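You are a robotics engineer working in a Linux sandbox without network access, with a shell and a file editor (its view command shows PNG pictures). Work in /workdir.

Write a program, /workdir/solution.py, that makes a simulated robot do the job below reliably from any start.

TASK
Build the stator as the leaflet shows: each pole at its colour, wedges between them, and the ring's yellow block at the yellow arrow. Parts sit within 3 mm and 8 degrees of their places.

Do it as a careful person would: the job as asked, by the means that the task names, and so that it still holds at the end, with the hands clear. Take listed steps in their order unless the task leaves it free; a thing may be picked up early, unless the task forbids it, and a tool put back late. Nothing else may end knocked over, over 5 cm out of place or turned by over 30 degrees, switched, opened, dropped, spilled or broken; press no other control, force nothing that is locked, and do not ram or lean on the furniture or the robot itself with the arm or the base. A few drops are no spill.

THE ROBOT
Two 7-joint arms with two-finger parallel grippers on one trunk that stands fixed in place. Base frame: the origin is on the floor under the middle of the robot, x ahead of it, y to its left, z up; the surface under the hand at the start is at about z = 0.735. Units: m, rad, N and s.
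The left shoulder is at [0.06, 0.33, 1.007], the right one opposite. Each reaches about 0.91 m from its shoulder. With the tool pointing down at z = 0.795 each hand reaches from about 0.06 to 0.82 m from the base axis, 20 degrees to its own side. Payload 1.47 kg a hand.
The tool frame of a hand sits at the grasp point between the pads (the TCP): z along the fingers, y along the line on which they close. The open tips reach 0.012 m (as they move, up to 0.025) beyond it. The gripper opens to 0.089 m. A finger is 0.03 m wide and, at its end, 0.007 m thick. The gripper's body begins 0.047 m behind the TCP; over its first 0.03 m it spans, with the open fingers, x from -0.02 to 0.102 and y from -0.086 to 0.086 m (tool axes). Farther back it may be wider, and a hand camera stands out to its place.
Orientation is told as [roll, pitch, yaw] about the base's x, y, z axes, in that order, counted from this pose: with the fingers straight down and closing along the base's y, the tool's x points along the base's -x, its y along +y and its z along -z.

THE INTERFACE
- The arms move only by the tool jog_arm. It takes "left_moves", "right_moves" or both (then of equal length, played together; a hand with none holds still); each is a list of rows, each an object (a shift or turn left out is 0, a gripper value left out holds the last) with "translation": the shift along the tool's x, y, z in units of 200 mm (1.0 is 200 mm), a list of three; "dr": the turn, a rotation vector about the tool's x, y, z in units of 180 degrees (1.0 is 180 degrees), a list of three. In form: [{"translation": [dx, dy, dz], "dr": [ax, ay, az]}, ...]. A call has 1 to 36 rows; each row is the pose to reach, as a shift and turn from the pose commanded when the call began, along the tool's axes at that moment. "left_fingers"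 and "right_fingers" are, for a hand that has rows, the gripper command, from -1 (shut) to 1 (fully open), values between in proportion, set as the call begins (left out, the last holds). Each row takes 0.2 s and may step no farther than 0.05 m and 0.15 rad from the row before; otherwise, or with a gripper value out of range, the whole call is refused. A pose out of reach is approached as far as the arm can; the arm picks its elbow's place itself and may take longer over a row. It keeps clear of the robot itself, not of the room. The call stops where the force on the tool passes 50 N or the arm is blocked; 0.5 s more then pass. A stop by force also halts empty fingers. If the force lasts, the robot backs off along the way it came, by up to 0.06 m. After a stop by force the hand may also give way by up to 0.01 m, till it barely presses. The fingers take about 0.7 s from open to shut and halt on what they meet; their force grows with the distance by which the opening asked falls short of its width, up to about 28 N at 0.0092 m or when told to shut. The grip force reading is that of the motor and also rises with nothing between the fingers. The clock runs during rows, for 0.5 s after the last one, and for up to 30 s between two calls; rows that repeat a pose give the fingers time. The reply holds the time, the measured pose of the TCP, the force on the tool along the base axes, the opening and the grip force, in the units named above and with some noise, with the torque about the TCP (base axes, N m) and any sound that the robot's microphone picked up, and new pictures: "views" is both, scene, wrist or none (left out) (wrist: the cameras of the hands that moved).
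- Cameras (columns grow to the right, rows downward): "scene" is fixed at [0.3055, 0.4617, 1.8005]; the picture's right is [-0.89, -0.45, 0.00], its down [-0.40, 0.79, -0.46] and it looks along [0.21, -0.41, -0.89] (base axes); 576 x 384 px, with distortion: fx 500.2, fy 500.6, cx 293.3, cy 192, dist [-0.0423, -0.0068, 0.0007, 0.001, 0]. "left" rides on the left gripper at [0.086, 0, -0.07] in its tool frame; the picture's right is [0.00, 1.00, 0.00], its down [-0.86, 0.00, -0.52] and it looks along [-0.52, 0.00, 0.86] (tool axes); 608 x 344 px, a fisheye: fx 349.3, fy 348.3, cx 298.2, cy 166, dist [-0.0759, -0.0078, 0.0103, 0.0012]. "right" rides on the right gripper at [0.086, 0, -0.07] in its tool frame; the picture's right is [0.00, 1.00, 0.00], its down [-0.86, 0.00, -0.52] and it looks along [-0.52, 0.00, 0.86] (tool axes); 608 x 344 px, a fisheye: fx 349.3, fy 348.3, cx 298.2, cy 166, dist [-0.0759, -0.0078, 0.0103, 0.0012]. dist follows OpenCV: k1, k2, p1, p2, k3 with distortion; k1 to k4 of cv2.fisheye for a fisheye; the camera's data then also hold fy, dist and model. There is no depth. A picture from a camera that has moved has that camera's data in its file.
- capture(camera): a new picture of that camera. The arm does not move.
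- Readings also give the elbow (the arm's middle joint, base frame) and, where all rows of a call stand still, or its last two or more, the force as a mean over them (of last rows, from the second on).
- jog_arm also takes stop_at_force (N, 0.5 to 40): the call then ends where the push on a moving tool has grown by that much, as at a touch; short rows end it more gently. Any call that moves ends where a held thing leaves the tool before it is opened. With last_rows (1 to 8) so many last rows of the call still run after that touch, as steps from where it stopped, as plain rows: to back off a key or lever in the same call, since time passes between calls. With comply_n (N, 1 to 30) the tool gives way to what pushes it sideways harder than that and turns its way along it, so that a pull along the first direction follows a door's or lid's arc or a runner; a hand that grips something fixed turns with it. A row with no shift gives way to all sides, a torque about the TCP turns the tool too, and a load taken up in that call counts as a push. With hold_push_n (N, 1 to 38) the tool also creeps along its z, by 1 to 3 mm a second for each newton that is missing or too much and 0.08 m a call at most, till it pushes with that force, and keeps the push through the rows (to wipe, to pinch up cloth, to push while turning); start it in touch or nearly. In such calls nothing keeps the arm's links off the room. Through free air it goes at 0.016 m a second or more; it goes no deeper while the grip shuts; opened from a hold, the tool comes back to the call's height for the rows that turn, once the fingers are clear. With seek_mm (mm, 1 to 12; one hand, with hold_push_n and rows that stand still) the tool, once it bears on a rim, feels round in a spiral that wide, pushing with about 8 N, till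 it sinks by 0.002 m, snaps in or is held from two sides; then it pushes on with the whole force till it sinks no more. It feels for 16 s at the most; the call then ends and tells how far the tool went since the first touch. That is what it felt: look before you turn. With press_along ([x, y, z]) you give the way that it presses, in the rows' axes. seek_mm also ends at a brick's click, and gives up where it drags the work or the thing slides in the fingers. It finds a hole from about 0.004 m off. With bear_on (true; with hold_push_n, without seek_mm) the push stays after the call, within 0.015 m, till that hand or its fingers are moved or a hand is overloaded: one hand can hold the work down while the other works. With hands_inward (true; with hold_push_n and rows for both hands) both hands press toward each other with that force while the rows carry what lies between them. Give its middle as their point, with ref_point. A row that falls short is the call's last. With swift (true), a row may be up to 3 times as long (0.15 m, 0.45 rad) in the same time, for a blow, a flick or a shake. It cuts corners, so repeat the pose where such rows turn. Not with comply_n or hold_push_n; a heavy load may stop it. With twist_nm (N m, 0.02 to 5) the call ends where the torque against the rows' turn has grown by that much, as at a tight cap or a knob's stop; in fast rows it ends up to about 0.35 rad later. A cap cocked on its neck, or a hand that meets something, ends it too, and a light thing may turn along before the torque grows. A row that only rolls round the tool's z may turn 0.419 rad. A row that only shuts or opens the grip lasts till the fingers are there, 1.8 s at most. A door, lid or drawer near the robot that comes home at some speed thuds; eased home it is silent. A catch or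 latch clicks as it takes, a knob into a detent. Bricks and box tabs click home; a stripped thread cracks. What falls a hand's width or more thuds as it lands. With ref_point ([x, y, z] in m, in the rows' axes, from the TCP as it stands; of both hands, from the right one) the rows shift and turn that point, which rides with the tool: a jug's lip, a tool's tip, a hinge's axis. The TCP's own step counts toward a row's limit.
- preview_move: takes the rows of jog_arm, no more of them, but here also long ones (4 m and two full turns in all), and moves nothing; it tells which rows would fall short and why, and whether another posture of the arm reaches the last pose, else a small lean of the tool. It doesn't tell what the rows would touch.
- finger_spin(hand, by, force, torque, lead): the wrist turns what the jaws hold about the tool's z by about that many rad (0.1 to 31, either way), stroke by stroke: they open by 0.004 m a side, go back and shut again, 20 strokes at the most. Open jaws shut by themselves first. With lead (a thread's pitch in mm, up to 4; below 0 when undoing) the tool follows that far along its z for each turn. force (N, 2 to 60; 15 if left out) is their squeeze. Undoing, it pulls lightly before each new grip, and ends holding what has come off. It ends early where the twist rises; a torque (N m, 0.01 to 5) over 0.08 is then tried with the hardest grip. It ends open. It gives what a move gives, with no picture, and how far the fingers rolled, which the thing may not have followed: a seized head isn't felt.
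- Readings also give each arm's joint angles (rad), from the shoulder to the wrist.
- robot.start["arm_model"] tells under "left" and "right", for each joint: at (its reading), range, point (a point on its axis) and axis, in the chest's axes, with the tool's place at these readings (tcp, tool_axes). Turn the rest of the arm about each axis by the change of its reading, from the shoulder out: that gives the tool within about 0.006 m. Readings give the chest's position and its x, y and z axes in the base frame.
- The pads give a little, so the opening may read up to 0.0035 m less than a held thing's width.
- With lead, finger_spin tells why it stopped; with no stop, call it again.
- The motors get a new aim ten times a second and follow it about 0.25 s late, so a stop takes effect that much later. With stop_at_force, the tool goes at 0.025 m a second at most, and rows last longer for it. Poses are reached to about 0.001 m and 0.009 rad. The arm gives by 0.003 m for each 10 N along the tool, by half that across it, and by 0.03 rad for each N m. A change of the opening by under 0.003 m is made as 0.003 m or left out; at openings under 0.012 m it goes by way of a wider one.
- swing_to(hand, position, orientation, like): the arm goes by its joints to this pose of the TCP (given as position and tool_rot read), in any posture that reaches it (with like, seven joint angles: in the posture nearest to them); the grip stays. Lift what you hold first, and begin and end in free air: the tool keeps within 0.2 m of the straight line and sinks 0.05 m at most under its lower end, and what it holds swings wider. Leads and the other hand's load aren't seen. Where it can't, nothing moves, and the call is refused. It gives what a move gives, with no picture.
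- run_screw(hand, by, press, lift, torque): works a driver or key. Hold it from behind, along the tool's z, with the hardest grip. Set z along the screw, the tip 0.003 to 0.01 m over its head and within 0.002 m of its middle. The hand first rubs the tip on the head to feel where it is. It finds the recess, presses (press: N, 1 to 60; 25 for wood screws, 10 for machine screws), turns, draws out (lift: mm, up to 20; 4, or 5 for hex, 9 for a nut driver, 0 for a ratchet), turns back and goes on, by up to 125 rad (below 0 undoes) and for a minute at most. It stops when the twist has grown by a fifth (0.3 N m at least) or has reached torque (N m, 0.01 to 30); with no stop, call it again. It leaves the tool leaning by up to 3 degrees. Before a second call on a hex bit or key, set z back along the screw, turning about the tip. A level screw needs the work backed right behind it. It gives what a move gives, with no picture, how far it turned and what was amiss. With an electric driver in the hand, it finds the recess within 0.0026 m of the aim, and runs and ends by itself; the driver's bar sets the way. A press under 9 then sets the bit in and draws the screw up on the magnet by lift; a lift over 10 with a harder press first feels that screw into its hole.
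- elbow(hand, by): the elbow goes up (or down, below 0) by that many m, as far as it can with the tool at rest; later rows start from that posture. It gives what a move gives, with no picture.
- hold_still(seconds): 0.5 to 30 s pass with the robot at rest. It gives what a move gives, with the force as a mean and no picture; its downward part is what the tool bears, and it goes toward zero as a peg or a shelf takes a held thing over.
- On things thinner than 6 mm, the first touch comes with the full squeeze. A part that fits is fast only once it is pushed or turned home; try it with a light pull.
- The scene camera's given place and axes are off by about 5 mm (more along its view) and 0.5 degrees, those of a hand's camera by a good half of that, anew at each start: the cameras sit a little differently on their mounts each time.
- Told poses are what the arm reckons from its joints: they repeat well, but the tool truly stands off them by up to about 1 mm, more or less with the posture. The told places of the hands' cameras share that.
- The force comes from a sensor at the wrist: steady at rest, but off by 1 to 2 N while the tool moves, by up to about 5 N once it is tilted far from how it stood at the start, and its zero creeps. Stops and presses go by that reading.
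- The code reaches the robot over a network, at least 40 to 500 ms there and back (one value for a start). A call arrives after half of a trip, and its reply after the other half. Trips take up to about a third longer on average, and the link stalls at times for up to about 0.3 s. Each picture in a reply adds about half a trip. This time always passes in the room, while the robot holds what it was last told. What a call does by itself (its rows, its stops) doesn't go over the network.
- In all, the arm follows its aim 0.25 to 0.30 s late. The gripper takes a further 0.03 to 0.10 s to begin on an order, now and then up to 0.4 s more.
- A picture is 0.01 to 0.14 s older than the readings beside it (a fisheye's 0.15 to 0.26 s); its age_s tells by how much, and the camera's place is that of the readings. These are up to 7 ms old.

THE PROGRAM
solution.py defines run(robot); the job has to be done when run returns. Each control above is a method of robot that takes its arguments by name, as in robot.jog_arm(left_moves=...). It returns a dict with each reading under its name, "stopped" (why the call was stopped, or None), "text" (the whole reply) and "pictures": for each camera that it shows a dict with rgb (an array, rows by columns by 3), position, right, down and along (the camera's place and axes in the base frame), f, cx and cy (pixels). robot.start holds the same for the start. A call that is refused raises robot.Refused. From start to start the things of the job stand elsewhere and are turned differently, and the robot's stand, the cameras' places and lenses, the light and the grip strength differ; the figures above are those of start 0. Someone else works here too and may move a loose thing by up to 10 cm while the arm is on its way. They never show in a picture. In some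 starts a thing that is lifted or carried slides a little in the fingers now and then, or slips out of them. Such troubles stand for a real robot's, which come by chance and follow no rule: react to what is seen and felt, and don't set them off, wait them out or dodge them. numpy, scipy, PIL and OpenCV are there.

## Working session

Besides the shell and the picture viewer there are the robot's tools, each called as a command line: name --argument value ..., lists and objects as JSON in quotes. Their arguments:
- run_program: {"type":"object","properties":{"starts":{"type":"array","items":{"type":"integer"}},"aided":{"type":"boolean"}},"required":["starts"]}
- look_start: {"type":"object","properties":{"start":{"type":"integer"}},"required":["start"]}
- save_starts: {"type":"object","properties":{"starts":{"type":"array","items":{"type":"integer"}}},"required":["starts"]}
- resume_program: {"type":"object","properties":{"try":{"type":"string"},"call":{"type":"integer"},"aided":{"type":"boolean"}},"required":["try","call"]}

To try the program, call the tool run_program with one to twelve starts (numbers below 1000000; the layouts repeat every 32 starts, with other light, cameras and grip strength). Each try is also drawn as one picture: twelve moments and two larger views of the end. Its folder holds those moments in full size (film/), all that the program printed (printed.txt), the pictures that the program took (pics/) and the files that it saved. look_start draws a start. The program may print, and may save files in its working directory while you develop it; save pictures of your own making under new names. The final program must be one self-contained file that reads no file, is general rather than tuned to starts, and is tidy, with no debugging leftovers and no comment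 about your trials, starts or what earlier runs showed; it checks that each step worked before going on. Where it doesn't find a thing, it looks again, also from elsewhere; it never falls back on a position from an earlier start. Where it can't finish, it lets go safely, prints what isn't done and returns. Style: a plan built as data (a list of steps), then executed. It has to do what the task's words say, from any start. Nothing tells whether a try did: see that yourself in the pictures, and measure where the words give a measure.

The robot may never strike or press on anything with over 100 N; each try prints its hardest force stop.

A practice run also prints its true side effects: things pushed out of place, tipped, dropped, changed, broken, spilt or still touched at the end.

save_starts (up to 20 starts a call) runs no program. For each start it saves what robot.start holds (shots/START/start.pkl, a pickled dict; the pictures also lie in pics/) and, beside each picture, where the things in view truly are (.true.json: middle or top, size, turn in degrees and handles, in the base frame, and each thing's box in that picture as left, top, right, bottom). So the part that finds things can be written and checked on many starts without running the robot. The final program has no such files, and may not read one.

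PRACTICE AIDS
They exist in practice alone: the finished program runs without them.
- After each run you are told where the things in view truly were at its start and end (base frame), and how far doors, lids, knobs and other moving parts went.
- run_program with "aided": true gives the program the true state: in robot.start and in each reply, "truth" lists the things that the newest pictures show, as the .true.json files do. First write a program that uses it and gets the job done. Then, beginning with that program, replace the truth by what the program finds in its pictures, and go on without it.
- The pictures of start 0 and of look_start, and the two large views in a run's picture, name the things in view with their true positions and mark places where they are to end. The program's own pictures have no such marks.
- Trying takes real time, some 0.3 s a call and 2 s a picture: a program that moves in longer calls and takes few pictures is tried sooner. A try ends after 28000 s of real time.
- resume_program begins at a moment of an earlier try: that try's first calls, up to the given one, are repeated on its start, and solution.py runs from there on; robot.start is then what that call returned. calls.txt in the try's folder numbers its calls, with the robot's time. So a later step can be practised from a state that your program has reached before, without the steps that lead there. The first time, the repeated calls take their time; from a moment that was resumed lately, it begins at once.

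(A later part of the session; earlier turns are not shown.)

```bash
cd /workdir; cat src/30_view.py src/40_find.py
```

```text
# ---------------------------------------------------------------- seeing

CLASSES = ["red", "copper", "blue", "green", "yellow", "white", "grey", "shade", "wood", "backdrop", "unknown"]
GREY, BACKDROP, UNKNOWN = map(CLASSES.index, ("grey", "backdrop", "unknown"))
LOOKS = {  # how well each class of pixel, in the order above, suits a stuff
    "red": [1.0, 0.3, -1.0, -1.0, -1.0, -1.0, -0.5, -0.5, -1.0, -0.7, 0.0],
    "blue": [-1.0, -0.3, 1.0, -1.0, -1.0, -1.0, 0.0, -0.2, -1.0, -0.4, 0.0],
    "white": [-1.0, -0.3, -1.0, -1.0, -1.0, 1.0, 0.45, 0.45, -0.4, -0.1, 0.0],
    "green": [-1.0, -1.0, -1.0, 1.0, -1.0, -1.0, -0.7, -0.5, -1.0, -0.7, 0.0],
    "yellow": [-1.0, 0.0, -1.0, -1.0, 1.0, 0.0, -0.5, -0.3, -0.5, -0.5, 0.0],
    "copper": [0.3, 1.0, -0.3, -1.0, 0.0, -0.5, -0.3, 0.0, -1.0, -0.5, 0.0],
    "steel": [-0.5, -0.5, -0.5, -1.0, -1.0, 0.2, 0.7, 0.5, -0.7, 0.0, 0.0],
    "brass": [0.0, 0.3, 0.0, 0.0, 0.3, 0.0, 0.0, 0.0, 0.0, 0.0, 0.0],
    "dark": [-1.0, -0.3, -0.5, -1.0, -0.3, -0.5, 0.7, 0.0, -1.0, 0.5, 0.0],
}
SUITS = np.array([[0.0] * len(CLASSES), *LOOKS.values()], np.float32)


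def classify(rgb):
    """Each pixel's index in CLASSES; the wooden board serves to balance colour and brightness."""
    red, green, blue = np.moveaxis(np.log(rgb + 6.0), 2, 0)
    channels = np.array([red - green, blue - green, green])
    wood = np.array([0.19, -0.33, 4.9])
    board = np.all(abs(channels - wood[:, None, None]) < np.array([0.12, 0.16, 0.7])[:, None, None], axis=0)
    level = np.median(channels[:, board], axis=1) if board.mean() > 0.03 else wood
    warm, cool, light = channels + (wood * (1, 1, 0) - level)[:, None, None]
    woody = (cool < -0.16) & (warm > 0.06)
    tests = [(warm > 0.42) & (cool > -0.5), warm > 0.38, cool > 0.2, (warm < -0.04) & (cool < -0.28),
             (warm > 0.12) & (cool < -0.6), ~woody & (light > 0.0) & (warm > -0.06), ~woody, light < -0.35]
    return np.select(tests, range(len(tests)), CLASSES.index("wood")).astype(np.uint8)


def sample(image, pixels, method=cv2.INTER_LINEAR):
    """The image at a two-dimensional array of pixel places."""
    return cv2.remap(image, pixels.astype(np.float32), None, method)


class View:
    """A fisheye picture, its camera's pose, and the (shape, pose) pairs that block its sight."""

    def __init__(self, picture, pose, blockers):
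        self.pose, self.blockers = pose, blockers
        self.focus = np.array([picture["f"], picture["fy"]])
        self.centre = np.array([picture["cx"], picture["cy"]])
        self.lens = np.r_[np.asarray(picture["dist"])[::-1], 1.0]
        self.rgb = cv2.GaussianBlur(np.asarray(picture["rgb"], np.float32), (0, 0), 0.5)
        self.classes = classify(self.rgb)
        for shape, where in blockers:
            self.classes[self.paint(shape, where) > 0] = UNKNOWN

    @property
    def eye(self):
        return self.pose[:3, 3]

    def project(self, points, pose=None):
        pose = self.pose if pose is None else pose
        local = (points - pose[:3, 3]) @ pose[:3, :3]
        angle = np.arctan2(norm(local[..., :2], axis=-1), local[..., 2])[..., None]
        return unit(local[..., :2]) * angle * np.polyval(self.lens, angle ** 2) * self.focus + self.centre

    def rays(self, pixels):
        offset = (np.asarray(pixels, float) - self.centre) / self.focus
        angle = bent = norm(offset, axis=-1, keepdims=True)
        for _ in range(5):
            angle = bent / np.polyval(self.lens, angle ** 2)
        return np.concatenate([unit(offset) * np.sin(angle), np.cos(angle)], axis=-1) @ self.pose[:3, :3].T

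    def on_level(self, pixels, z):
        """Where the rays of the pixels meet the level z."""
        rays = self.rays(pixels)
        return self.eye + rays * (z - self.eye[2]) / np.minimum(rays[..., 2:], -1e-3)

    def open_to(self, points, blockers=()):
        """Which points lie in the picture and behind none of the (shape, pose) blockers."""
        pixels = self.project(points)
        free = np.all((pixels > 4) & (pixels < np.array(self.rgb.shape[1::-1]) - 5), axis=1)
        rays = unit(points - self.eye)
        for shape, pose in [*self.blockers, *blockers]:
            middle = place(pose, shape.middle) - self.eye
            near = np.flatnonzero(free & (norm(np.cross(rays, middle), axis=1) < shape.radius + 2 * MM))
            if len(near):
                back = inv(pose)
                free[near] = ~shape.hides(place(back, points[near]), place(back, self.eye), 0.5 * MM)
        return free

    def paint(self, shape, pose):
        """A picture of the shape in which each pixel holds its stuff's row in SUITS."""
        image = np.zeros(self.rgb.shape[:2], np.uint8)
        eye = place(inv(pose), self.eye)
        pixels = np.round(16 * self.project(place(pose, shape.corners))).astype(np.int32)
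        pieces = zip(shape.solids, np.split(pixels, np.cumsum([len(solid.corners) for solid in shape.solids])))
        for solid, corners in sorted(pieces, key=lambda piece: -norm(piece[0].middle - eye)):
            cv2.fillConvexPoly(image, cv2.convexHull(corners), 1 + list(LOOKS).index(solid.stuff), shift=4)
        return image

    def suits(self, shape, pose, blockers=()):
        """How well each pixel in which the shape would show suits it, from -1 to 1."""
        painted = self.paint(shape, pose)
        shown = (painted > 0) & (self.classes != UNKNOWN)
        rows, columns = np.nonzero(shown)
        distance = norm(place(pose, shape.middle) - self.eye)
        free = self.open_to(self.eye + distance * self.rays(np.c_[columns, rows]), blockers)
        return SUITS[painted[shown], self.classes[shown]][free]

    def match(self, shape, pose, reach, blockers=()):
        """Search across a shape's edges for edges in the picture, up to reach pixels away.

        Gives the edge points for which one was found, its pixel and its normal, and how many were tried.
        """
        index = shape.edges_shown(place(inv(pose), self.eye))
        index = index[self.open_to(place(pose, shape.edge[index]), blockers)]
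        pixels = self.project(place(pose, shape.edge[index]))
        along = self.project(place(pose, shape.edge[index] + shape.edge_way[index] * MM)) - pixels
        kept = index * 0.618 % 1.0 < norm(along, axis=1) - 0.2  # foreshortened edges get fewer samples
        index, pixels, along = index[kept], pixels[kept], unit(along[kept])
        across = along[:, ::-1] * (1, -1)
        if not len(index):
            return shape.edge[index], pixels, across, 0
        steps = np.arange(-reach - 1.0, reach + 1.1, 0.5)
        lines = pixels[:, None] + steps[:, None] * across[:, None]
        profile = sum(sample(self.rgb, lines + k * along[:, None], cv2.INTER_CUBIC) for k in (-1.2, 0, 1.2)) / 3
        slope = norm(profile[:, 2:] - profile[:, :-2], axis=2)
        before, here, after = slope[:, :-2], slope[:, 1:-1], slope[:, 2:]
        contrast = here / (profile[:, 2:-2].mean(2) + 40.0)
        peaks = (here > before) & (here >= after) & (contrast > 0.045)
        merit = peaks * np.sqrt(contrast) * np.exp(-(steps[2:-2] / reach) ** 2)
        best = np.arange(len(index)), merit.argmax(1)
        bend = np.minimum(before[best] - 2 * here[best] + after[best], -1e-6)
        offset = steps[2:-2][best[1]] + 0.25 * (before[best] - after[best]) / bend
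        found = peaks[best]
        return shape.edge[index[found]], (pixels + offset[:, None] * across)[found], across[found], len(index)

    def misfit(self, matches, pose, camera=None):
        points, pixels, across, _ = matches
        return np.sum((self.project(place(pose, points), camera) - pixels) * across, axis=1)


def support(views, shape, pose, blockers=()):
    """The share of a shape's visible edges that the views bear out."""
    matches = [view.match(shape, pose, 1.5, blockers) for view in views]
    misfits = np.concatenate([view.misfit(found, pose) for view, found in zip(views, matches)])
    return np.sum(np.exp(-(misfits / 0.8) ** 2)) / max(sum(found[3] for found in matches), 30 * len(views))


def fit(views, shape, pose, sigma, blockers=(), pivot=None, reaches=(5.0, 3.0, 2.0, 1.5)):
    """Refine a pose by the edges in the views; sigma is how far it may shift and turn in the frame pivot."""
    pivot = frame(pose[:3, 3]) if pivot is None else pivot
    local = inv(pivot) @ pose
    x = np.zeros(6)

    def moved(change):
        return pivot @ frame(change[:3], change[3:]) @ local

    def misfits(change):
        return np.concatenate([view.misfit(found, moved(change)) for view, found in zip(views, matches)])

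    for reach in reaches:
        matches = [view.match(shape, moved(x), reach, blockers) for view in views]
        if sum(len(found[0]) for found in matches) < 12:
            break
        x = least_squares(misfits, x, sigma, 0.6 * reach)
    return moved(x)
# ---------------------------------------------------------------- finding

STANDING = np.array([4 * MM, 4 * MM, 0.7 * MM, 0.005, 0.005, 0.2])  # how freely a pose may shift and turn in a fit
LEVEL = np.array([4 * MM, 4 * MM, 4 * MM, 0.005, 0.005, 0.2])
FREE = np.array([4 * MM, 4 * MM, 4 * MM, 0.15, 0.15, 0.15])
YOKE_PLAY = np.array([1.5 * MM, 1.5 * MM, 1.5 * MM, 0.004, 0.004, 0.01])
SURE, LIKELY = 0.58, 0.45  # the merits from which a part counts as seen: at once, or with more to go by
WIDE = (8.0, 5.0, 3.0, 2.0, 1.5)  # search reaches in pixels, for a fit from a rough guess


def blobs(mask, least):
    """The pixels (column, row) of each connected patch of the mask, the largest first."""
    total, labels, stats, _ = cv2.connectedComponentsWithStats(mask.astype(np.uint8))
    order = sorted(range(1, total), key=lambda label: -stats[label, cv2.CC_STAT_AREA])
    return [np.argwhere(labels == label)[:, ::-1] for label in order if stats[label, cv2.CC_STAT_AREA] >= least]


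def find_yoke(view, blockers=()):
    """The yoke's pose, guessed from pairs of its coloured marks and borne out by its edges, or None."""
    seen = [(mark.middle, view.on_level(blob.mean(0), BOARD_Z + YOKE_RIM)) for mark in MARKS.solids
            if mark.stuff != "white" for blob in blobs(view.classes == CLASSES.index(mark.stuff), 8)[:25]]
    guesses = []
    for (mark, spot), (other_mark, other_spot) in combinations(seen, 2):
        drawn, found = other_mark - mark, other_spot - spot
        if norm(drawn) > 0.06 and abs(norm(found) / norm(drawn) - 1) < 0.08:
            pose = yawed(np.arctan2(found[1], found[0]) - np.arctan2(drawn[1], drawn[0]))
            pose[:3, 3] = (spot + other_spot) / 2 - place(pose, (mark + other_mark) / 2)
            guesses.append((sum(norm(place(pose, mark) - spot) < 8 * MM for mark, spot in seen), pose))
    for votes, pose in sorted(guesses, key=lambda guess: -guess[0])[:4]:
        pose = fit([view], YOKE, pose, FREE * (2, 2, 2, 0.05, 0.05, 1), blockers, reaches=WIDE)
        if votes >= 3 and support([view], YOKE, pose, blockers) > 0.4:
            return pose
    return None


def calibrate(views, yokes, camera):
    """The camera's true pose in the tool frame and the yoke's pose, from views of the yoke and the fingers.

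    camera is the pose that the views were made with, yokes are the poses at which they show the yoke.
    """
    tools = [view.pose @ inv(camera) for view in views]
    yoke_edges = [view.match(YOKE, yoke, 1.5) for view, yoke in zip(views, yokes)]
    finger_edges = []
    start = yawed(yaw_of(yokes[0]), (*yokes[0][:2, 3], BOARD_Z))
    sigma = np.r_[[6 * MM] * 3, [0.01] * 3, 0.02, 0.02, 1 * MM, 0.002, 0.002, 0.05,
                  np.tile([0.4 * MM] * 3 + [0.0015] * 3, len(views))]

    def poses(changes):
        mount, yoke, *arm_errors = [frame(change[:3], change[3:]) for change in changes.reshape(-1, 6)]
        return camera @ mount, start @ yoke, arm_errors

    def residuals(changes):
        mounted, yoke, arm_errors = poses(changes)
        return np.concatenate([*(view.misfit(edges, yoke, tool @ error @ mounted)
                                 for view, edges, tool, error in zip(views, yoke_edges, tools, arm_errors)),
                               *(views[0].misfit(edges, pose, tools[0] @ mounted) for pose, edges in finger_edges)])

    x = np.zeros(len(sigma))
    for scale in (20.0, 5.0, 1.0):
        x = least_squares(residuals, x, sigma, scale)
    bare = copy(views[0])
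    for reach in (4.0, 2.5, 1.5):
        bare.pose, bare.blockers = tools[0] @ poses(x)[0], []
        finger_edges = [(pose, bare.match(shape, pose, reach)) for shape, pose in views[0].blockers]
        x = least_squares(residuals, x, sigma, 0.6 * reach)
    return poses(x)[:2]


def best_fit(views, kind, poses, blockers, handicaps=0.0):
    """The merit, from edges and colours, and the pose of the fit that explains the views best."""
    suits = [np.concatenate([view.suits(kind.shape, pose, blockers) for view in views]) for pose in poses]
    covered = np.array([max(0.0, suit.sum()) for suit in suits])
    merits = np.array([support(views, kind.shape, pose, blockers) for pose in poses])
    merits *= np.minimum(1.0, 2 * covered / [max(len(suit), 100) for suit in suits])
    best = np.argmax(merits * covered / (covered.max() + 1.0) - handicaps)
    return merits[best], poses[best]


def jolted(shape, pose):
    """The pose, and the pose turned a little to and fro about each of the shape's axes."""
    arms = norm(np.cross((shape.corners - shape.middle)[:, None], np.eye(3)), axis=2).max(0)
    turns = np.diag(6 * MM / arms)
    return [pose @ frame(shape.middle, turn) @ frame(-shape.middle) for turn in (np.zeros(3), *turns, *-turns)]


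def refine(views, kind, guesses, blockers, retries=2):
    """The merit and pose of a loose part, fitted from rough guesses. One view can't tell its height or tilt."""
    fits, handicaps = [], []
    for pose in guesses:
        pivot = frame(place(pose, kind.shape.middle))
        for sigma in (LEVEL, FREE) if len(views) > 1 else (STANDING,):
            pose = fit(views, kind.shape, pose, sigma, blockers, pivot, WIDE if sigma is FREE else WIDE[1:])
            fits.append(pose)
            handicaps.append(0.04 * (sigma is FREE))
    merit, pose = best_fit(views, kind, fits, blockers, np.array(handicaps)) if fits else (0.0, None)
    if retries and len(views) > 1 and 0.2 < merit < SURE + 0.05:
        other = refine(views, kind, jolted(kind.shape, pose), blockers, retries - 1)
        return other if other[0] > merit + 0.04 else (merit, pose)
    return merit, pose


def well_seen(views, part, blockers):
    """Whether the views would show most of the part, from steeply enough above."""
    points = place(part.pose, part.kind.shape.skin[::15])
    return all(unit(view.eye - part.middle)[2] > 0.7 and view.open_to(points, blockers).mean() > 0.65 for view in views)


class Search:
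    """A search for missing parts: in one view for those that stand on the board, in a pair of views for all."""

    def __init__(self, views, yoke, parts):
        self.views, self.view, self.yoke, self.parts = views, views[0], yoke, parts
        self.classes = [np.where((view.classes == GREY) & (view.paint(YOKE, yoke) > 0), BACKDROP, view.classes)
                        for view in views]
        self.grain = (self.view.eye[2] - BOARD_Z) / self.view.focus[0]  # a pixel's width on the board
        for shape, pose in [(MARKS, yoke), *(part.body for part in parts)]:
            self.explain(shape, pose)

    def explain(self, shape, pose):
        """Strike out the colours that this thing accounts for."""
        for view, classes in zip(self.views, self.classes):
            painted = view.paint(shape, pose)
            for row in np.unique(painted[painted > 0]):
                near = cv2.dilate(np.uint8(painted == row), np.ones((7, 7), np.uint8)) > 0
                classes[near & (classes < GREY) & (SUITS[row][classes] > 0.0)] = UNKNOWN

    def wanted(self, kind):
        return count(self.parts, kind) < len(kind.seats)

    def patches(self, kind, stuffs):
        """The unexplained patches of these stuffs on and near the board, while the kind is short of a part."""
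        mask = np.isin(self.classes[0], [CLASSES.index(stuff) for stuff in stuffs if stuff in kind.shape.stuffs])
        for patch in blobs(mask, 40 * (MM / self.grain) ** 2):
            spot = self.view.on_level(patch.mean(0), BOARD_Z + 0.03)
            x, y, _ = place(inv(self.yoke), spot)
            if (self.wanted(kind) and x < LEAFLET_FOOT + 0.02 and np.all(np.abs((x, y)) < BOARD_HALF + 0.15)
                    and unit(self.view.eye - spot)[2] > 0.68
                    and np.mean(self.classes[0][patch[:, 1], patch[:, 0]] != UNKNOWN) > 0.5):
                yield patch

    def leads(self):
        """Spots at which the colours hint at a missing part."""
        return [self.view.on_level(patch.mean(0), BOARD_Z + 0.03)
                for kind in KINDS for patch in list(self.patches(kind, (kind.colour, "copper")))[:2]]

    def level_of(self, patch):
        """The level at which the patch lies, from where its colours show in the second view."""
        patch = patch[::1 + len(patch) // 200]
        levels = ticks(BENCH_Z, BOARD_Z + 0.13, 3 * MM)
        pixels = self.views[1].project(np.array([self.view.on_level(patch, level) for level in levels]))
        agreeing = np.mean(sample(self.classes[1], pixels, cv2.INTER_NEAREST) == self.classes[0][patch[:, 1], patch[:, 0]], 1)
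        return levels[agreeing >= 0.9 * agreeing.max()].mean()

    def colour_matches(self, kind, poses):
        """Those of the poses whose colours suit well once they are slid a little over the level, the best first."""
        view, padded, matches = self.view, np.pad(self.classes[0], 80, constant_values=UNKNOWN), []
        for pose in poses:
            painted = view.paint(kind.shape, pose)
            x, y, width, height = cv2.boundingRect(painted)
            painted = painted[y:y + height, x:x + width]
            anchor = place(pose, kind.telling)
            play = min(80, round(0.025 * view.focus[0] / norm(anchor - view.eye)))
            around = padded[80 + y - play:80 + y + height + play, 80 + x - play:80 + x + width + play]
            scores = sum(cv2.matchTemplate(SUITS[row][around], (painted == row).astype(np.float32), cv2.TM_CCORR)
                         for row in np.unique(painted[painted > 0]))
            if width and scores.max() > 0.25 * np.count_nonzero(painted):
                pixel = view.project(anchor) + cv2.minMaxLoc(scores)[3] - play
                matches.append((scores.max(), shifted(pose, view.on_level(pixel, anchor[2]) - anchor)))
        return [pose for _, pose in sorted(matches, key=lambda match: -match[0])]

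    def standing_at(self, kind, patch):
        """Rough poses of a part that stands on the board with its top at the patch."""
        rest = raised(kind.rests[0], self.yoke[2, 3])
        top = self.view.on_level(patch[norm(patch - patch.mean(0), axis=1).argmin()], place(rest, kind.telling)[2])
        poses = [yawed(yaw) @ rest for yaw in np.radians(range(0, 360, 15))]
        return self.colour_matches(kind, [shifted(pose, top - place(pose, kind.telling)) for pose in poses])[:8]

    def fallen_at(self, kind, patch, attitudes):
        """Rough poses of a part that shows the patch in one of the attitudes, at whatever height."""
        spot = self.view.on_level(patch.mean(0), self.level_of(patch))
        if DEBUG: print("   patch", len(patch), (spot * 1000).round())
        poses = []
        for attitude in attitudes:
            shown = place(attitude, kind.tinted)
            shown[2] += 0.6 * (place(attitude, kind.shape.corners)[:, 2].max() - shown[2])
            poses += [yawed(yaw, spot) @ shifted(attitude, -shown) for yaw in np.radians(range(0, 360, 20))]
        poses = self.colour_matches(kind, poses)[:30]
        scored = []
        for pose in poses:
            ray = unit(place(pose, kind.shape.middle) - self.view.eye)
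            deeper = [shifted(pose, depth * ray) for depth in ticks(-0.03, 0.03, 5 * MM)]
            scores = [sum(SUITS[view.paint(kind.shape, pose), classes].sum()
                          for view, classes in zip(self.views, self.classes)) for pose in deeper]
            scored.append((max(scores), deeper[np.argmax(scores)]))
        return [pose for _, pose in sorted(scored, key=lambda pair: -pair[0])[:12]]

    def seated_at(self, kind, patch):
        """The poses in the yoke at which a part would show the patch."""
        poses = [self.yoke @ seat for seat in kind.seats]
        return [pose for pose in poses if np.mean(self.view.paint(kind.shape, pose)[patch[:, 1], patch[:, 0]] > 0) > 0.7]

    def consider(self, kind, patch, guesses, enough):
        """Add the part that fits best to the known ones if its merit is enough."""
        blockers = [(YOKE, self.yoke), *(part.body for part in self.parts)]
        merit, pose = refine(self.views, kind, guesses + self.seated_at(kind, patch), blockers)
        if DEBUG: print(kind.name, len(guesses), enough, round(merit, 2), pose is not None and ((Part(kind, pose).middle * 1000).round(), round(np.degrees(tilt_of(pose)))))
        if merit > enough and (len(self.views) > 1 or well_seen(self.views, Part(kind, pose), blockers[:1])):
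            self.parts.append(Part(kind, pose))
            self.explain(kind.shape, pose)

    def run(self):
        for kind in KINDS:
            for patch in self.patches(kind, [kind.colour]):
                self.consider(kind, patch, self.standing_at(kind, patch), SURE)
        if len(self.views) > 1:
            for kind in KINDS:
                for patch in islice(self.patches(kind, (kind.colour, "copper")), 3):
                    self.consider(kind, patch, self.fallen_at(kind, patch, kind.rests), SURE)
            for kind in KINDS:
                for patch in islice(self.patches(kind, (kind.colour, "copper")), 2):
                    self.consider(kind, patch, self.fallen_at(kind, patch, kind.tumbles), LIKELY)


DEBUG = 0
```

```bash
cd /workdir; cat src/50_hand.py src/60_route.py
```

```text
# ---------------------------------------------------------------- moving

DOWN = np.diag([-1.0, 1.0, -1.0])
ARM_LENGTH = 0.649  # shoulder to wrist centre, stretched
WRIST_BEHIND, WRIST_ASIDE = 0.247, 0.076  # where the wrist centre lies from the TCP
CLEAR_Z = BOARD_Z + YOKE_FLOOR + PIN_TOP + 10 * MM
SWING_SINK = 0.05


def between(start, end, share):
    """The pose that lies this share of the straight way from start to end."""
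    step = inv(start) @ end
    return start @ frame(step[:3, 3] * share, turn_of(step) * share)


def rows(way, stride):
    """Evenly spaced poses along a way, without its first."""
    steps = [inv(a) @ b for a, b in zip(way, way[1:])]
    length = np.cumsum([0.0] + [max(norm(step[:3, 3]) / stride, norm(turn_of(step)) / 0.13, 1e-6) for step in steps])
    places = np.interp(ticks(0.0, length[-1], 1.0)[1:], length, np.arange(len(way)))
    legs = np.minimum(places.astype(int), len(steps) - 1)
    return [between(way[leg], way[leg + 1], at - leg) for leg, at in zip(legs, places)]


def heading_of(tool):
    """The way that the camera's side of the hand faces, taken from the closing line."""
    return np.arctan2(tool[1, 1], tool[0, 1]) + np.pi / 2


class Hand:
    """One arm with its gripper and its camera."""

    def __init__(self, robot, side, parts):
        self.robot, self.side, self.parts = robot, side, parts
        self.outward = 1.0 if side == "left" else -1.0
        self.shoulder = np.add(robot.start["chest position"], (0.06, 0.33 * self.outward, 0.0))
        self.read(robot.start)
        self.aim = self.pose
        picture = robot.start["pictures"][side]
        axes = Rotation.from_matrix(np.array([picture["right"], picture["down"], picture["along"]], float).T)
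        self.camera = inv(self.pose) @ frame(picture["position"], axes.as_rotvec())
        self.calibrated = False
        self.load = None  # the part in the fingers
        self.held = None  # its pose in the tool frame
        self.visited = []  # the tool poses at which it has gone for a part

    def read(self, reply):
        self.pose = frame(reply[f"{self.side}_position"])
        self.pose[:3, :3] = Rotation.from_euler("xyz", reply[f"{self.side}_tool_rot"]).as_matrix() @ DOWN
        self.force = np.array(reply.get(f"{self.side}_mean force", reply[f"{self.side}_contact_force"]))
        self.opening = reply[f"{self.side}_opening"]
        self.joints = np.array(reply[f"{self.side}_joint angles"])
        self.reply = reply

    def reach(self, tools):
        """For tool poses: the arm's spare length, and the wrist's turn from the middle of its range."""
        back = tools[..., :3, 3] - WRIST_BEHIND * tools[..., :3, 2] - self.shoulder
        x, y, z = np.moveaxis(np.einsum("...i,...ij->...j", back, tools[..., :3, :3]), -1, 0)
        return ARM_LENGTH - np.hypot(np.hypot(x, y) - WRIST_ASIDE, z), np.arctan2(y, x)

    def within_reach(self, tool, spare):
        """The pose, drawn toward the shoulder as far as is needed to leave some spare length."""
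        for _ in range(3):
            tool = shifted(tool, unit((self.shoulder - tool[:3, 3]) * (1, 1, 0)) * max(0.0, spare - self.reach(tool)[0]))
        return tool

    def tries(self, tool):
        """How often the hand has gone for a part at about this pose."""
        return sum(norm((pose - tool)[:3, 3]) < 6 * MM and norm((pose - tool)[:3, :3]) < 0.2 for pose in self.visited)

    def play(self, poses, opening=None, **options):
        """Go through the poses, one a row. False if the arm was stopped or fell short."""
        for first in range(0, len(poses), 20):
            batch = poses[first:first + 20]
            steps = [inv(self.aim) @ pose for pose in batch]
            options[f"{self.side}_moves"] = [{"translation": (step[:3, 3] / 0.2).tolist(),
                                              "dr": (turn_of(step) / np.pi).tolist()} for step in steps]
            if opening is not None:
                options[f"{self.side}_fingers"] = float(np.clip(2 * opening / FULL_OPENING - 1, -1, 1))
            self.read(self.robot.jog_arm(**options))
            aim = self.nearest_on([self.aim, *batch]) if self.reply["stopped"] else batch[-1]
            self.aim = aim if self.is_at(aim, 2.5 * MM, 0.025) else self.pose
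            self.mind_load()
            if self.reply["stopped"] or not self.is_at(batch[-1], 8 * MM, 0.05):
                return False
        return True

    def is_at(self, tool, distance, angle):
        miss = inv(tool) @ self.pose
        return norm(miss[:3, 3]) < distance and norm(turn_of(miss)) < angle

    def mind_load(self):
        if self.load and (self.opening < 5 * MM or "left the tool" in (self.reply["stopped"] or "")):
            name, self.load, self.aim = self.load.kind.name, None, self.pose
            raise Setback(f"the {name} slipped out of the fingers")

    def nearest_on(self, way):
        """The pose on the way that the tool has got to; a stop leaves the commanded pose there."""
        poses = [between(a, b, share) for a, b in zip(way, way[1:])
                 for share in ticks(0, 1, 0.2 * MM / (norm(a[:3, 3] - b[:3, 3]) + 0.2 * MM))]
        return min(poses, key=lambda pose: norm(pose[:3, 3] - self.pose[:3, 3]))

    def move(self, tool, stride=0.03):
        """Go straight to a pose."""
        return self.play(rows([self.aim, tool], stride))

    def feel(self, way, force):
        """Go slowly along the poses till something pushes back. True if nothing did."""
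        return self.play([row for start, end in zip([self.aim, *way], way) for row in rows([start, end], 5 * MM)],
                         stop_at_force=force)

    def crossing(self, start, end):
        """Poses from start to end that stay in reach and turn the wrist within its range."""
        wrist = self.outward * self.joints[6]
        wrist_turn = self.reach(end)[1] - wrist - wrap(self.reach(start)[1] - wrist)
        turn = wrist_turn + wrap(heading_of(end) - heading_of(start) - wrist_turn)
        spare = min(0.02, self.reach(start)[0], self.reach(end)[0])
        way = []
        for share in np.linspace(0.0, 1.0, 41):
            pose = yawed(turn * share) @ between(start, yawed(-turn) @ end, share)
            pose[:3, 3] = start[:3, 3] + (end[:3, 3] - start[:3, 3]) * share
            way.append(self.within_reach(pose, spare))
        return way

    def lowest(self, tool):
        """The level of the lowest point of the hand and its load."""
        points = hand_corners(self.opening)
        if self.load:
            points = np.vstack([points, place(self.held, self.load.kind.shape.corners)])
        return place(tool, points)[:, 2].min()

    def above(self, tool, extra=0.0):
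        """The pose, raised so that the hand and its load clear everything on the board, and by extra more."""
        level = max([CLEAR_Z, *(part.corners[:, 2].max() + 8 * MM for part in self.parts)])
        return raised(tool, max(0.0, level + extra - self.lowest(tool)))

    def rise(self, extra=0.0):
        """Go straight up, as far as the arm reaches, till the hand and its load are clear."""
        tool = self.above(self.aim, extra)
        if tool[2, 3] > self.aim[2, 3] + 1 * MM:
            self.move(self.within_reach(tool, 2 * MM))

    def carry(self, tool):
        """Rise, cross over everything on the board, and end above the pose."""
        self.rise()
        if tilt_of(inv(self.aim) @ yawed(heading_of(self.aim) - heading_of(tool)) @ tool) > 0.4:
            self.swing(tool)
        way = [self.above(pose) for pose in self.crossing(self.aim, self.above(tool))]
        if not self.play(rows([self.aim, *way], 0.03)):
            raise Setback(f"the {self.side} hand didn't get there ({self.reply['stopped'] or 'out of reach'})")

    def swing(self, tool):
        """Go by the joints to a pose, or high above it, and bring the arm into an easy posture."""
        self.rise(SWING_SINK)
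        tool = self.within_reach(self.above(tool, SWING_SINK), 0.015)
        like = [-self.outward * self.bearing(tool[:3, 3]), 0.5, 0.0, 1.5, 0.0, 1.1, self.outward * self.reach(tool)[1]]
        angles = Rotation.from_matrix(tool[:3, :3] @ DOWN).as_euler("xyz")
        try:
            self.read(self.robot.swing_to(hand=self.side, position=tool[:3, 3].tolist(), orientation=angles.tolist(),
                                          like=[float(angle) for angle in like]))
        except self.robot.Refused:
            self.play(rows([self.above(pose) for pose in self.crossing(self.aim, tool)], 0.03))
        else:
            self.aim = self.pose if self.reply["stopped"] else tool
            self.mind_load()

    def set_fingers(self, opening):
        self.play([self.aim] * 2, opening)

    def look(self, opening=None):
        """A view taken at rest, if need be after setting the fingers."""
        still = 1 if opening is None or abs(opening - self.opening) < 2 * MM else 4
        self.play([self.aim] * still, opening, views="wrist")
        fingers = [(FINGER, pose) for pose in finger_poses(self.pose, self.opening)]
        return View(self.reply["pictures"][self.side], self.pose @ self.camera, fingers)

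    def viewpoint(self, target, distance, heading, slant=0.0):
        """The tool pose whose camera looks at the target from the heading's side, slant off the vertical."""
        camera = yawed(heading, target) @ frame(turn=(0.0, slant, 0.0)) @ raised(np.eye(4), distance)
        camera[:3, :3] = camera[:3, :3] @ np.array([[0.0, -1.0, 0.0], [-1.0, 0.0, 0.0], [0.0, 0.0, -1.0]])
        return self.within_reach(camera @ inv(self.camera), 0.02)

    def look_at(self, target, distance, turn=0.0):
        """A view from straight above the target, with the wrist turned from the middle of its range."""
        self.swing(self.viewpoint(target, distance, self.bearing(target) + turn))
        return self.look(FULL_OPENING)

    def look_twice(self, target):
        """Two close views of the target from above, side by side."""
        self.swing(self.viewpoint(target, 0.26, self.bearing(target)))
        middle, views = self.aim, []
        for side in (-1, 1):
            self.move(shifted(middle, 0.04 * side * middle[:3, 1]))
            views.append(self.look(FULL_OPENING))
        return views

    def park(self):
        self.swing(self.viewpoint(self.shoulder + (0.39, 0.17 * self.outward, -0.25), 0.38, 0.3 * self.outward, 0.3))

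    def bearing(self, point):
        """The direction from the shoulder to a point."""
        return np.arctan2(point[1] - self.shoulder[1], point[0] - self.shoulder[0])
# ---------------------------------------------------------------- choosing hands and grips

JAW_GAPS = {6 * MM: 0.0, 3.5 * MM: 0.3, 2 * MM: 3.0}  # between pad and part as the fingers come down, and their costs
RELEASE_GAP = 3 * MM
DETOUR = 6.0  # the cost of setting a part down on the way
DEAD_END = 100.0  # the cost of leaving it where no way onward is known
EXTENT = np.array([0.35, 0.6])  # half the size of a height map, whose cells are 1 mm wide
FINGER_SKIN, GRIPPER_SKIN = [np.vstack([shape.edge, shape.skin]) for shape in (FINGER, GRIPPER)]


@dataclass
class Move:
    """One pick and place: to the seat with this index, or to a pose on the board."""
    cost: float
    hand: Hand
    part: Part
    grip: Grip
    opening: float
    target: np.ndarray
    seat: int | None = None


def backed_off(tool, distance):
    """The tool moved as nearly upward as it can without a shift along its closing line."""
    return shifted(tool, distance * unit(UP - tool[2, 1] * tool[:3, 1]))


def cells(points):
    """The index into a height map for points in the yoke's frame."""
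    return tuple(np.rint((np.clip(points[..., axis], -half, half) + half) / MM).astype(int)
                 for axis, half in enumerate(EXTENT))


def stamped(heights, bodies):
    """The height map, raised to the tops of (shape, pose) pairs in the yoke's frame."""
    heights = heights.copy()
    for solid, pose in [(solid, pose) for shape, pose in bodies for solid in shape.solids]:
        window = tuple(slice(index.min(), index.max() + 1) for index in cells(place(pose, solid.corners)))
        x, y = np.mgrid[window] * MM - EXTENT[:, None, None]
        a, b, c, d = (solid.planes @ inv(pose)).T[..., None, None]
        c = np.where(abs(c) < 1e-6, 1e-6, c)
        z = -(a * x + b * y + d) / c
        top, bottom = np.where(c > 0, z, np.inf).min(0), np.where(c < 0, z, -np.inf).max(0)
        heights[window] = np.maximum(heights[window], np.where(top >= bottom, top, -np.inf))
    return heights


BARE = stamped(np.full(np.add(cells(EXTENT), 1), BENCH_Z - BOARD_Z, np.float32),
               [(FIXTURES, np.eye(4)), (YOKE, np.eye(4))])


class Room:
    """What the hands have to keep clear of, as a map of its heights."""

    def __init__(self, yoke, parts):
        self.yoke, self.local = yoke, inv(yoke)
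        self.heights = stamped(BARE, [(part.kind.shape, self.local @ part.pose) for part in parts])
        self.fine, self.coarse = [cv2.dilate(self.heights, np.ones((size, size), np.uint8)) for size in (3, 15)]

    def level(self, point):
        return self.yoke[2, 3] + self.heights[cells(place(self.local, point))]

    def clearance(self, points, level):
        """How far points lie from the nearest thing that rises above the level."""
        low = (self.heights < level - self.yoke[2, 3]).astype(np.uint8)
        return MM * cv2.distanceTransform(low, cv2.DIST_L2, 5)[cells(place(self.local, points))]

    def admits(self, tools, opening, roomy=False):
        """Whether the hand can come down to tool poses; if roomy, with some room to spare."""
        def clear(points, heights, margin):
            local = self.local @ tools
            spots = points @ np.swapaxes(local[..., :3, :3], -1, -2) + local[..., None, :3, 3]
            return np.all(spots[..., 2] > heights[cells(spots)] + margin, axis=-1)

        fingers = finger_points(opening, FINGER_SKIN[::12] if roomy else FINGER_SKIN)
        return clear(fingers, self.coarse if roomy else self.fine, 0.5 * MM) & clear(GRIPPER_SKIN, self.coarse, 5 * MM)

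    def stops(self, kind):
        """Poses at which a part could be set down on the board, and what a stay there costs."""
        spots = place(self.yoke, list(product(ticks(-0.11, 0.11, 0.045), ticks(-0.34, 0.34, 0.045), [0.0])))
        poses, costs = [], []
        for spot, room in zip(spots, self.clearance(spots, self.yoke[2, 3] + 1 * MM) - kind.shape.radius):
            for rest, yaw in product(kind.set_downs, np.radians(range(0, 360, 30))) if room > 0.0 else ():
                poses.append(yawed(yaw, spot) @ shifted(rest, place(rest, kind.shape.middle) * (-1, -1, 0)))
                costs.append(DETOUR + 40.0 * max(0.0, 0.06 - room))
        return np.array(poses).reshape(-1, 4, 4), np.array(costs)


def strain(hands, shape, grips, poses):
    """The cost, by pose, hand and grip, of holding a part there and of lifting it clear from there."""
    heights = poses[:, 2, :].T
    lowest = (shape.corners @ heights[:3]).min(0) + heights[3]
    tools = poses[:, None] @ np.array([grip.tool for grip in grips])
    lifted = tools.copy()
    lifted[..., 2, 3] += np.maximum(CLEAR_Z - lowest, 10 * MM)[:, None]
    sound = (tools[..., 2, 2] < -0.4) & (abs(tools[..., 2, 1]) < 0.6)
    costs = []
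    for hand in hands:
        spare, wrist = hand.reach(lifted)
        wrist = np.maximum(abs(wrist), abs(hand.reach(tools)[1]))
        cost = (np.maximum(0.0, 0.05 - spare) / 0.017) ** 2 + 2 * np.maximum(0.0, wrist - 2.0) ** 2 + abs(spare - 0.2)
        costs.append(np.where(sound & (spare > 5 * MM) & (spare < 0.3) & (wrist < 2.7), cost, np.inf))
    return np.stack(costs, axis=1) + [grip.cost for grip in grips] + 4 * tools[:, None, :, 2, 1] ** 2


class Router:
    """The ways in which one loose part can be brought on; the first of the hands is the one at work."""

    def __init__(self, hands, yoke, parts, part):
        self.hands, self.part, self.kind = hands, part, part.kind
        self.room = Room(yoke, [other for other in parts if other is not part])
        part.pose = min((part.pose @ twin for twin in self.kind.twins), key=lambda pose: pose[:3, 2] @ (1.0, 0.0, -3.0))
        grips = self.kind.grips
        if not part.upright:
            level, lowest = self.room.level(part.middle), part.corners[:, 2].min()
            if abs(lowest - level) < 4 * MM:  # it lies on what is under it, whose height is better known
                part.pose, lowest = raised(part.pose, level - lowest), level
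            grips = grips + rescue_grips(self.kind.shape, part.pose, max(level, lowest))
        costs = np.array([self.first_costs(grips, gap) + extra for gap, extra in JAW_GAPS.items()])
        best = [index for index in np.argsort(costs.min(axis=(0, 1)))[:30] if np.isfinite(costs[..., index]).any()]
        self.grips, self.pick = [grips[index] for index in best], costs.min(0)[:, best]
        self.gaps = np.array(list(JAW_GAPS))[costs.min(1).argmin(0)[best]]

    def costs(self, grips, poses, gap, roomy=False):
        """The cost, by pose, hand and grip, of holding the part where the fingers have this gap to open in."""
        costs = strain(self.hands, self.kind.shape, grips, poses)
        for index, grip in enumerate(grips):
            worth = np.flatnonzero(np.isfinite(costs[..., index]).any(1))
            costs[worth[~self.room.admits(poses[worth] @ grip.tool, grip.width + 2 * gap, roomy)], :, index] = np.inf
        return costs

    def first_costs(self, grips, gap):
        """The cost, by hand and grip, of taking hold where the part is; what was tried before costs more."""
        tried = [[hand.tries(self.part.pose @ grip.tool) for grip in grips] for hand in self.hands]
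        opened, shut = [self.costs(grips, self.part.pose[None], space)[0] for space in (gap, -2 * MM)]
        return np.maximum(opened, shut) + 2.0 * np.array(tried) + [[0.0], [1.0]]

    def move(self, cost, hand, grip, target, seat=None):
        opening = self.grips[grip].width + 2 * self.gaps[grip]
        return Move(cost, self.hands[hand], self.part, self.grips[grip], opening, target, seat)

    def seating(self, grips, goal):
        """The cost, by hand and grip, of putting the part into the yoke."""
        return np.where([grip.seating for grip in grips], self.costs(grips, goal[None], RELEASE_GAP)[0], np.inf)

    @cached_property
    def stops(self):
        """Poses on the board, what a stay there costs, and the costs of leaving and of fetching the part there."""
        poses, stay = self.room.stops(self.kind)
        return poses, stay, *(self.costs(grips, poses, max(JAW_GAPS), True) for grips in (self.grips, self.kind.grips))

    def by_stop(self, put):
        """The best move to a stop, or None; put is the cost of the last leg of the way on from there."""
        poses, stay, leave, fetch = self.stops
        if not np.isfinite(leave).any():
            return None
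        onward = stay + (fetch + put).min(axis=(1, 2))
        for _ in range(2):
            again = (fetch + onward[:, None, None]).min(0)
            onward = np.minimum(onward, stay + (fetch + again).min(axis=(1, 2)))
        total = self.pick + leave + np.minimum(onward, stay + DEAD_END)[:, None, None]
        stop, hand, grip = np.unravel_index(total.argmin(), total.shape)
        return self.move(total.min(), hand, grip, poses[stop]) if np.isfinite(total.min()) else None

    def to_seat(self, seat):
        """The cheapest first move on the way to the seat, or None."""
        if not self.grips:
            return None
        goal = self.room.yoke @ raised(self.kind.seats[seat], self.kind.release)
        total = self.pick + self.seating(self.grips, goal)
        moves = [self.move(total.min(), *np.unravel_index(total.argmin(), total.shape), goal, seat)]
        if total.min() > DETOUR:
            moves.append(self.by_stop(self.seating(self.kind.grips, goal)))
        return min((move for move in moves if move and move.cost < DEAD_END), key=lambda move: move.cost, default=None)

    def aside(self):
        """The cheapest move to an open place on the board, or None."""
        return self.by_stop(np.where([grip.seating for grip in self.kind.grips], 0.0, np.inf)) if self.grips else None


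def free_seats(parts, kind):
    return sorted(set(range(len(kind.seats))) - {part.seat for part in parts if part.kind is kind})


def next_move(hands, yoke, parts, kind, favourite):
    """The move to go on with for a kind of part, or None.

    What has fallen on the yoke comes first. The parts are shared out among the free seats; where none can be
    gripped, a neighbour has to make room.
    """
    loose = [part for part in parts if part.seat is None]
    strays = [part for part in loose if norm((part.middle - yoke[:3, 3])[:2]) < 80 * MM]
    routers = [Router(hands, yoke, parts, part) for part in strays or loose if strays or part.kind is kind]
    if len(strays) < 2 and all(router.kind is kind for router in routers):
        options = [[router.to_seat(seat) for seat in free_seats(parts, kind)] for router in routers] or [[]]
        pairs = zip(*linear_sum_assignment([[move.cost if move else DEAD_END for move in row] for row in options]))
        if moves := [options[row][column] for row, column in pairs if options[row][column]]:
            return min(moves, key=lambda move: move.cost - (move.part is favourite))
    gaps = {part: min((norm(part.middle - router.part.middle) for router in routers), default=1.0) for part in loose}
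    in_the_way = [part for part in sorted(loose, key=gaps.get) if part in strays or 0.0 < gaps[part] < 0.08]
    return next(filter(None, (Router(hands, yoke, parts, part).aside() for part in in_the_way)), None)
```

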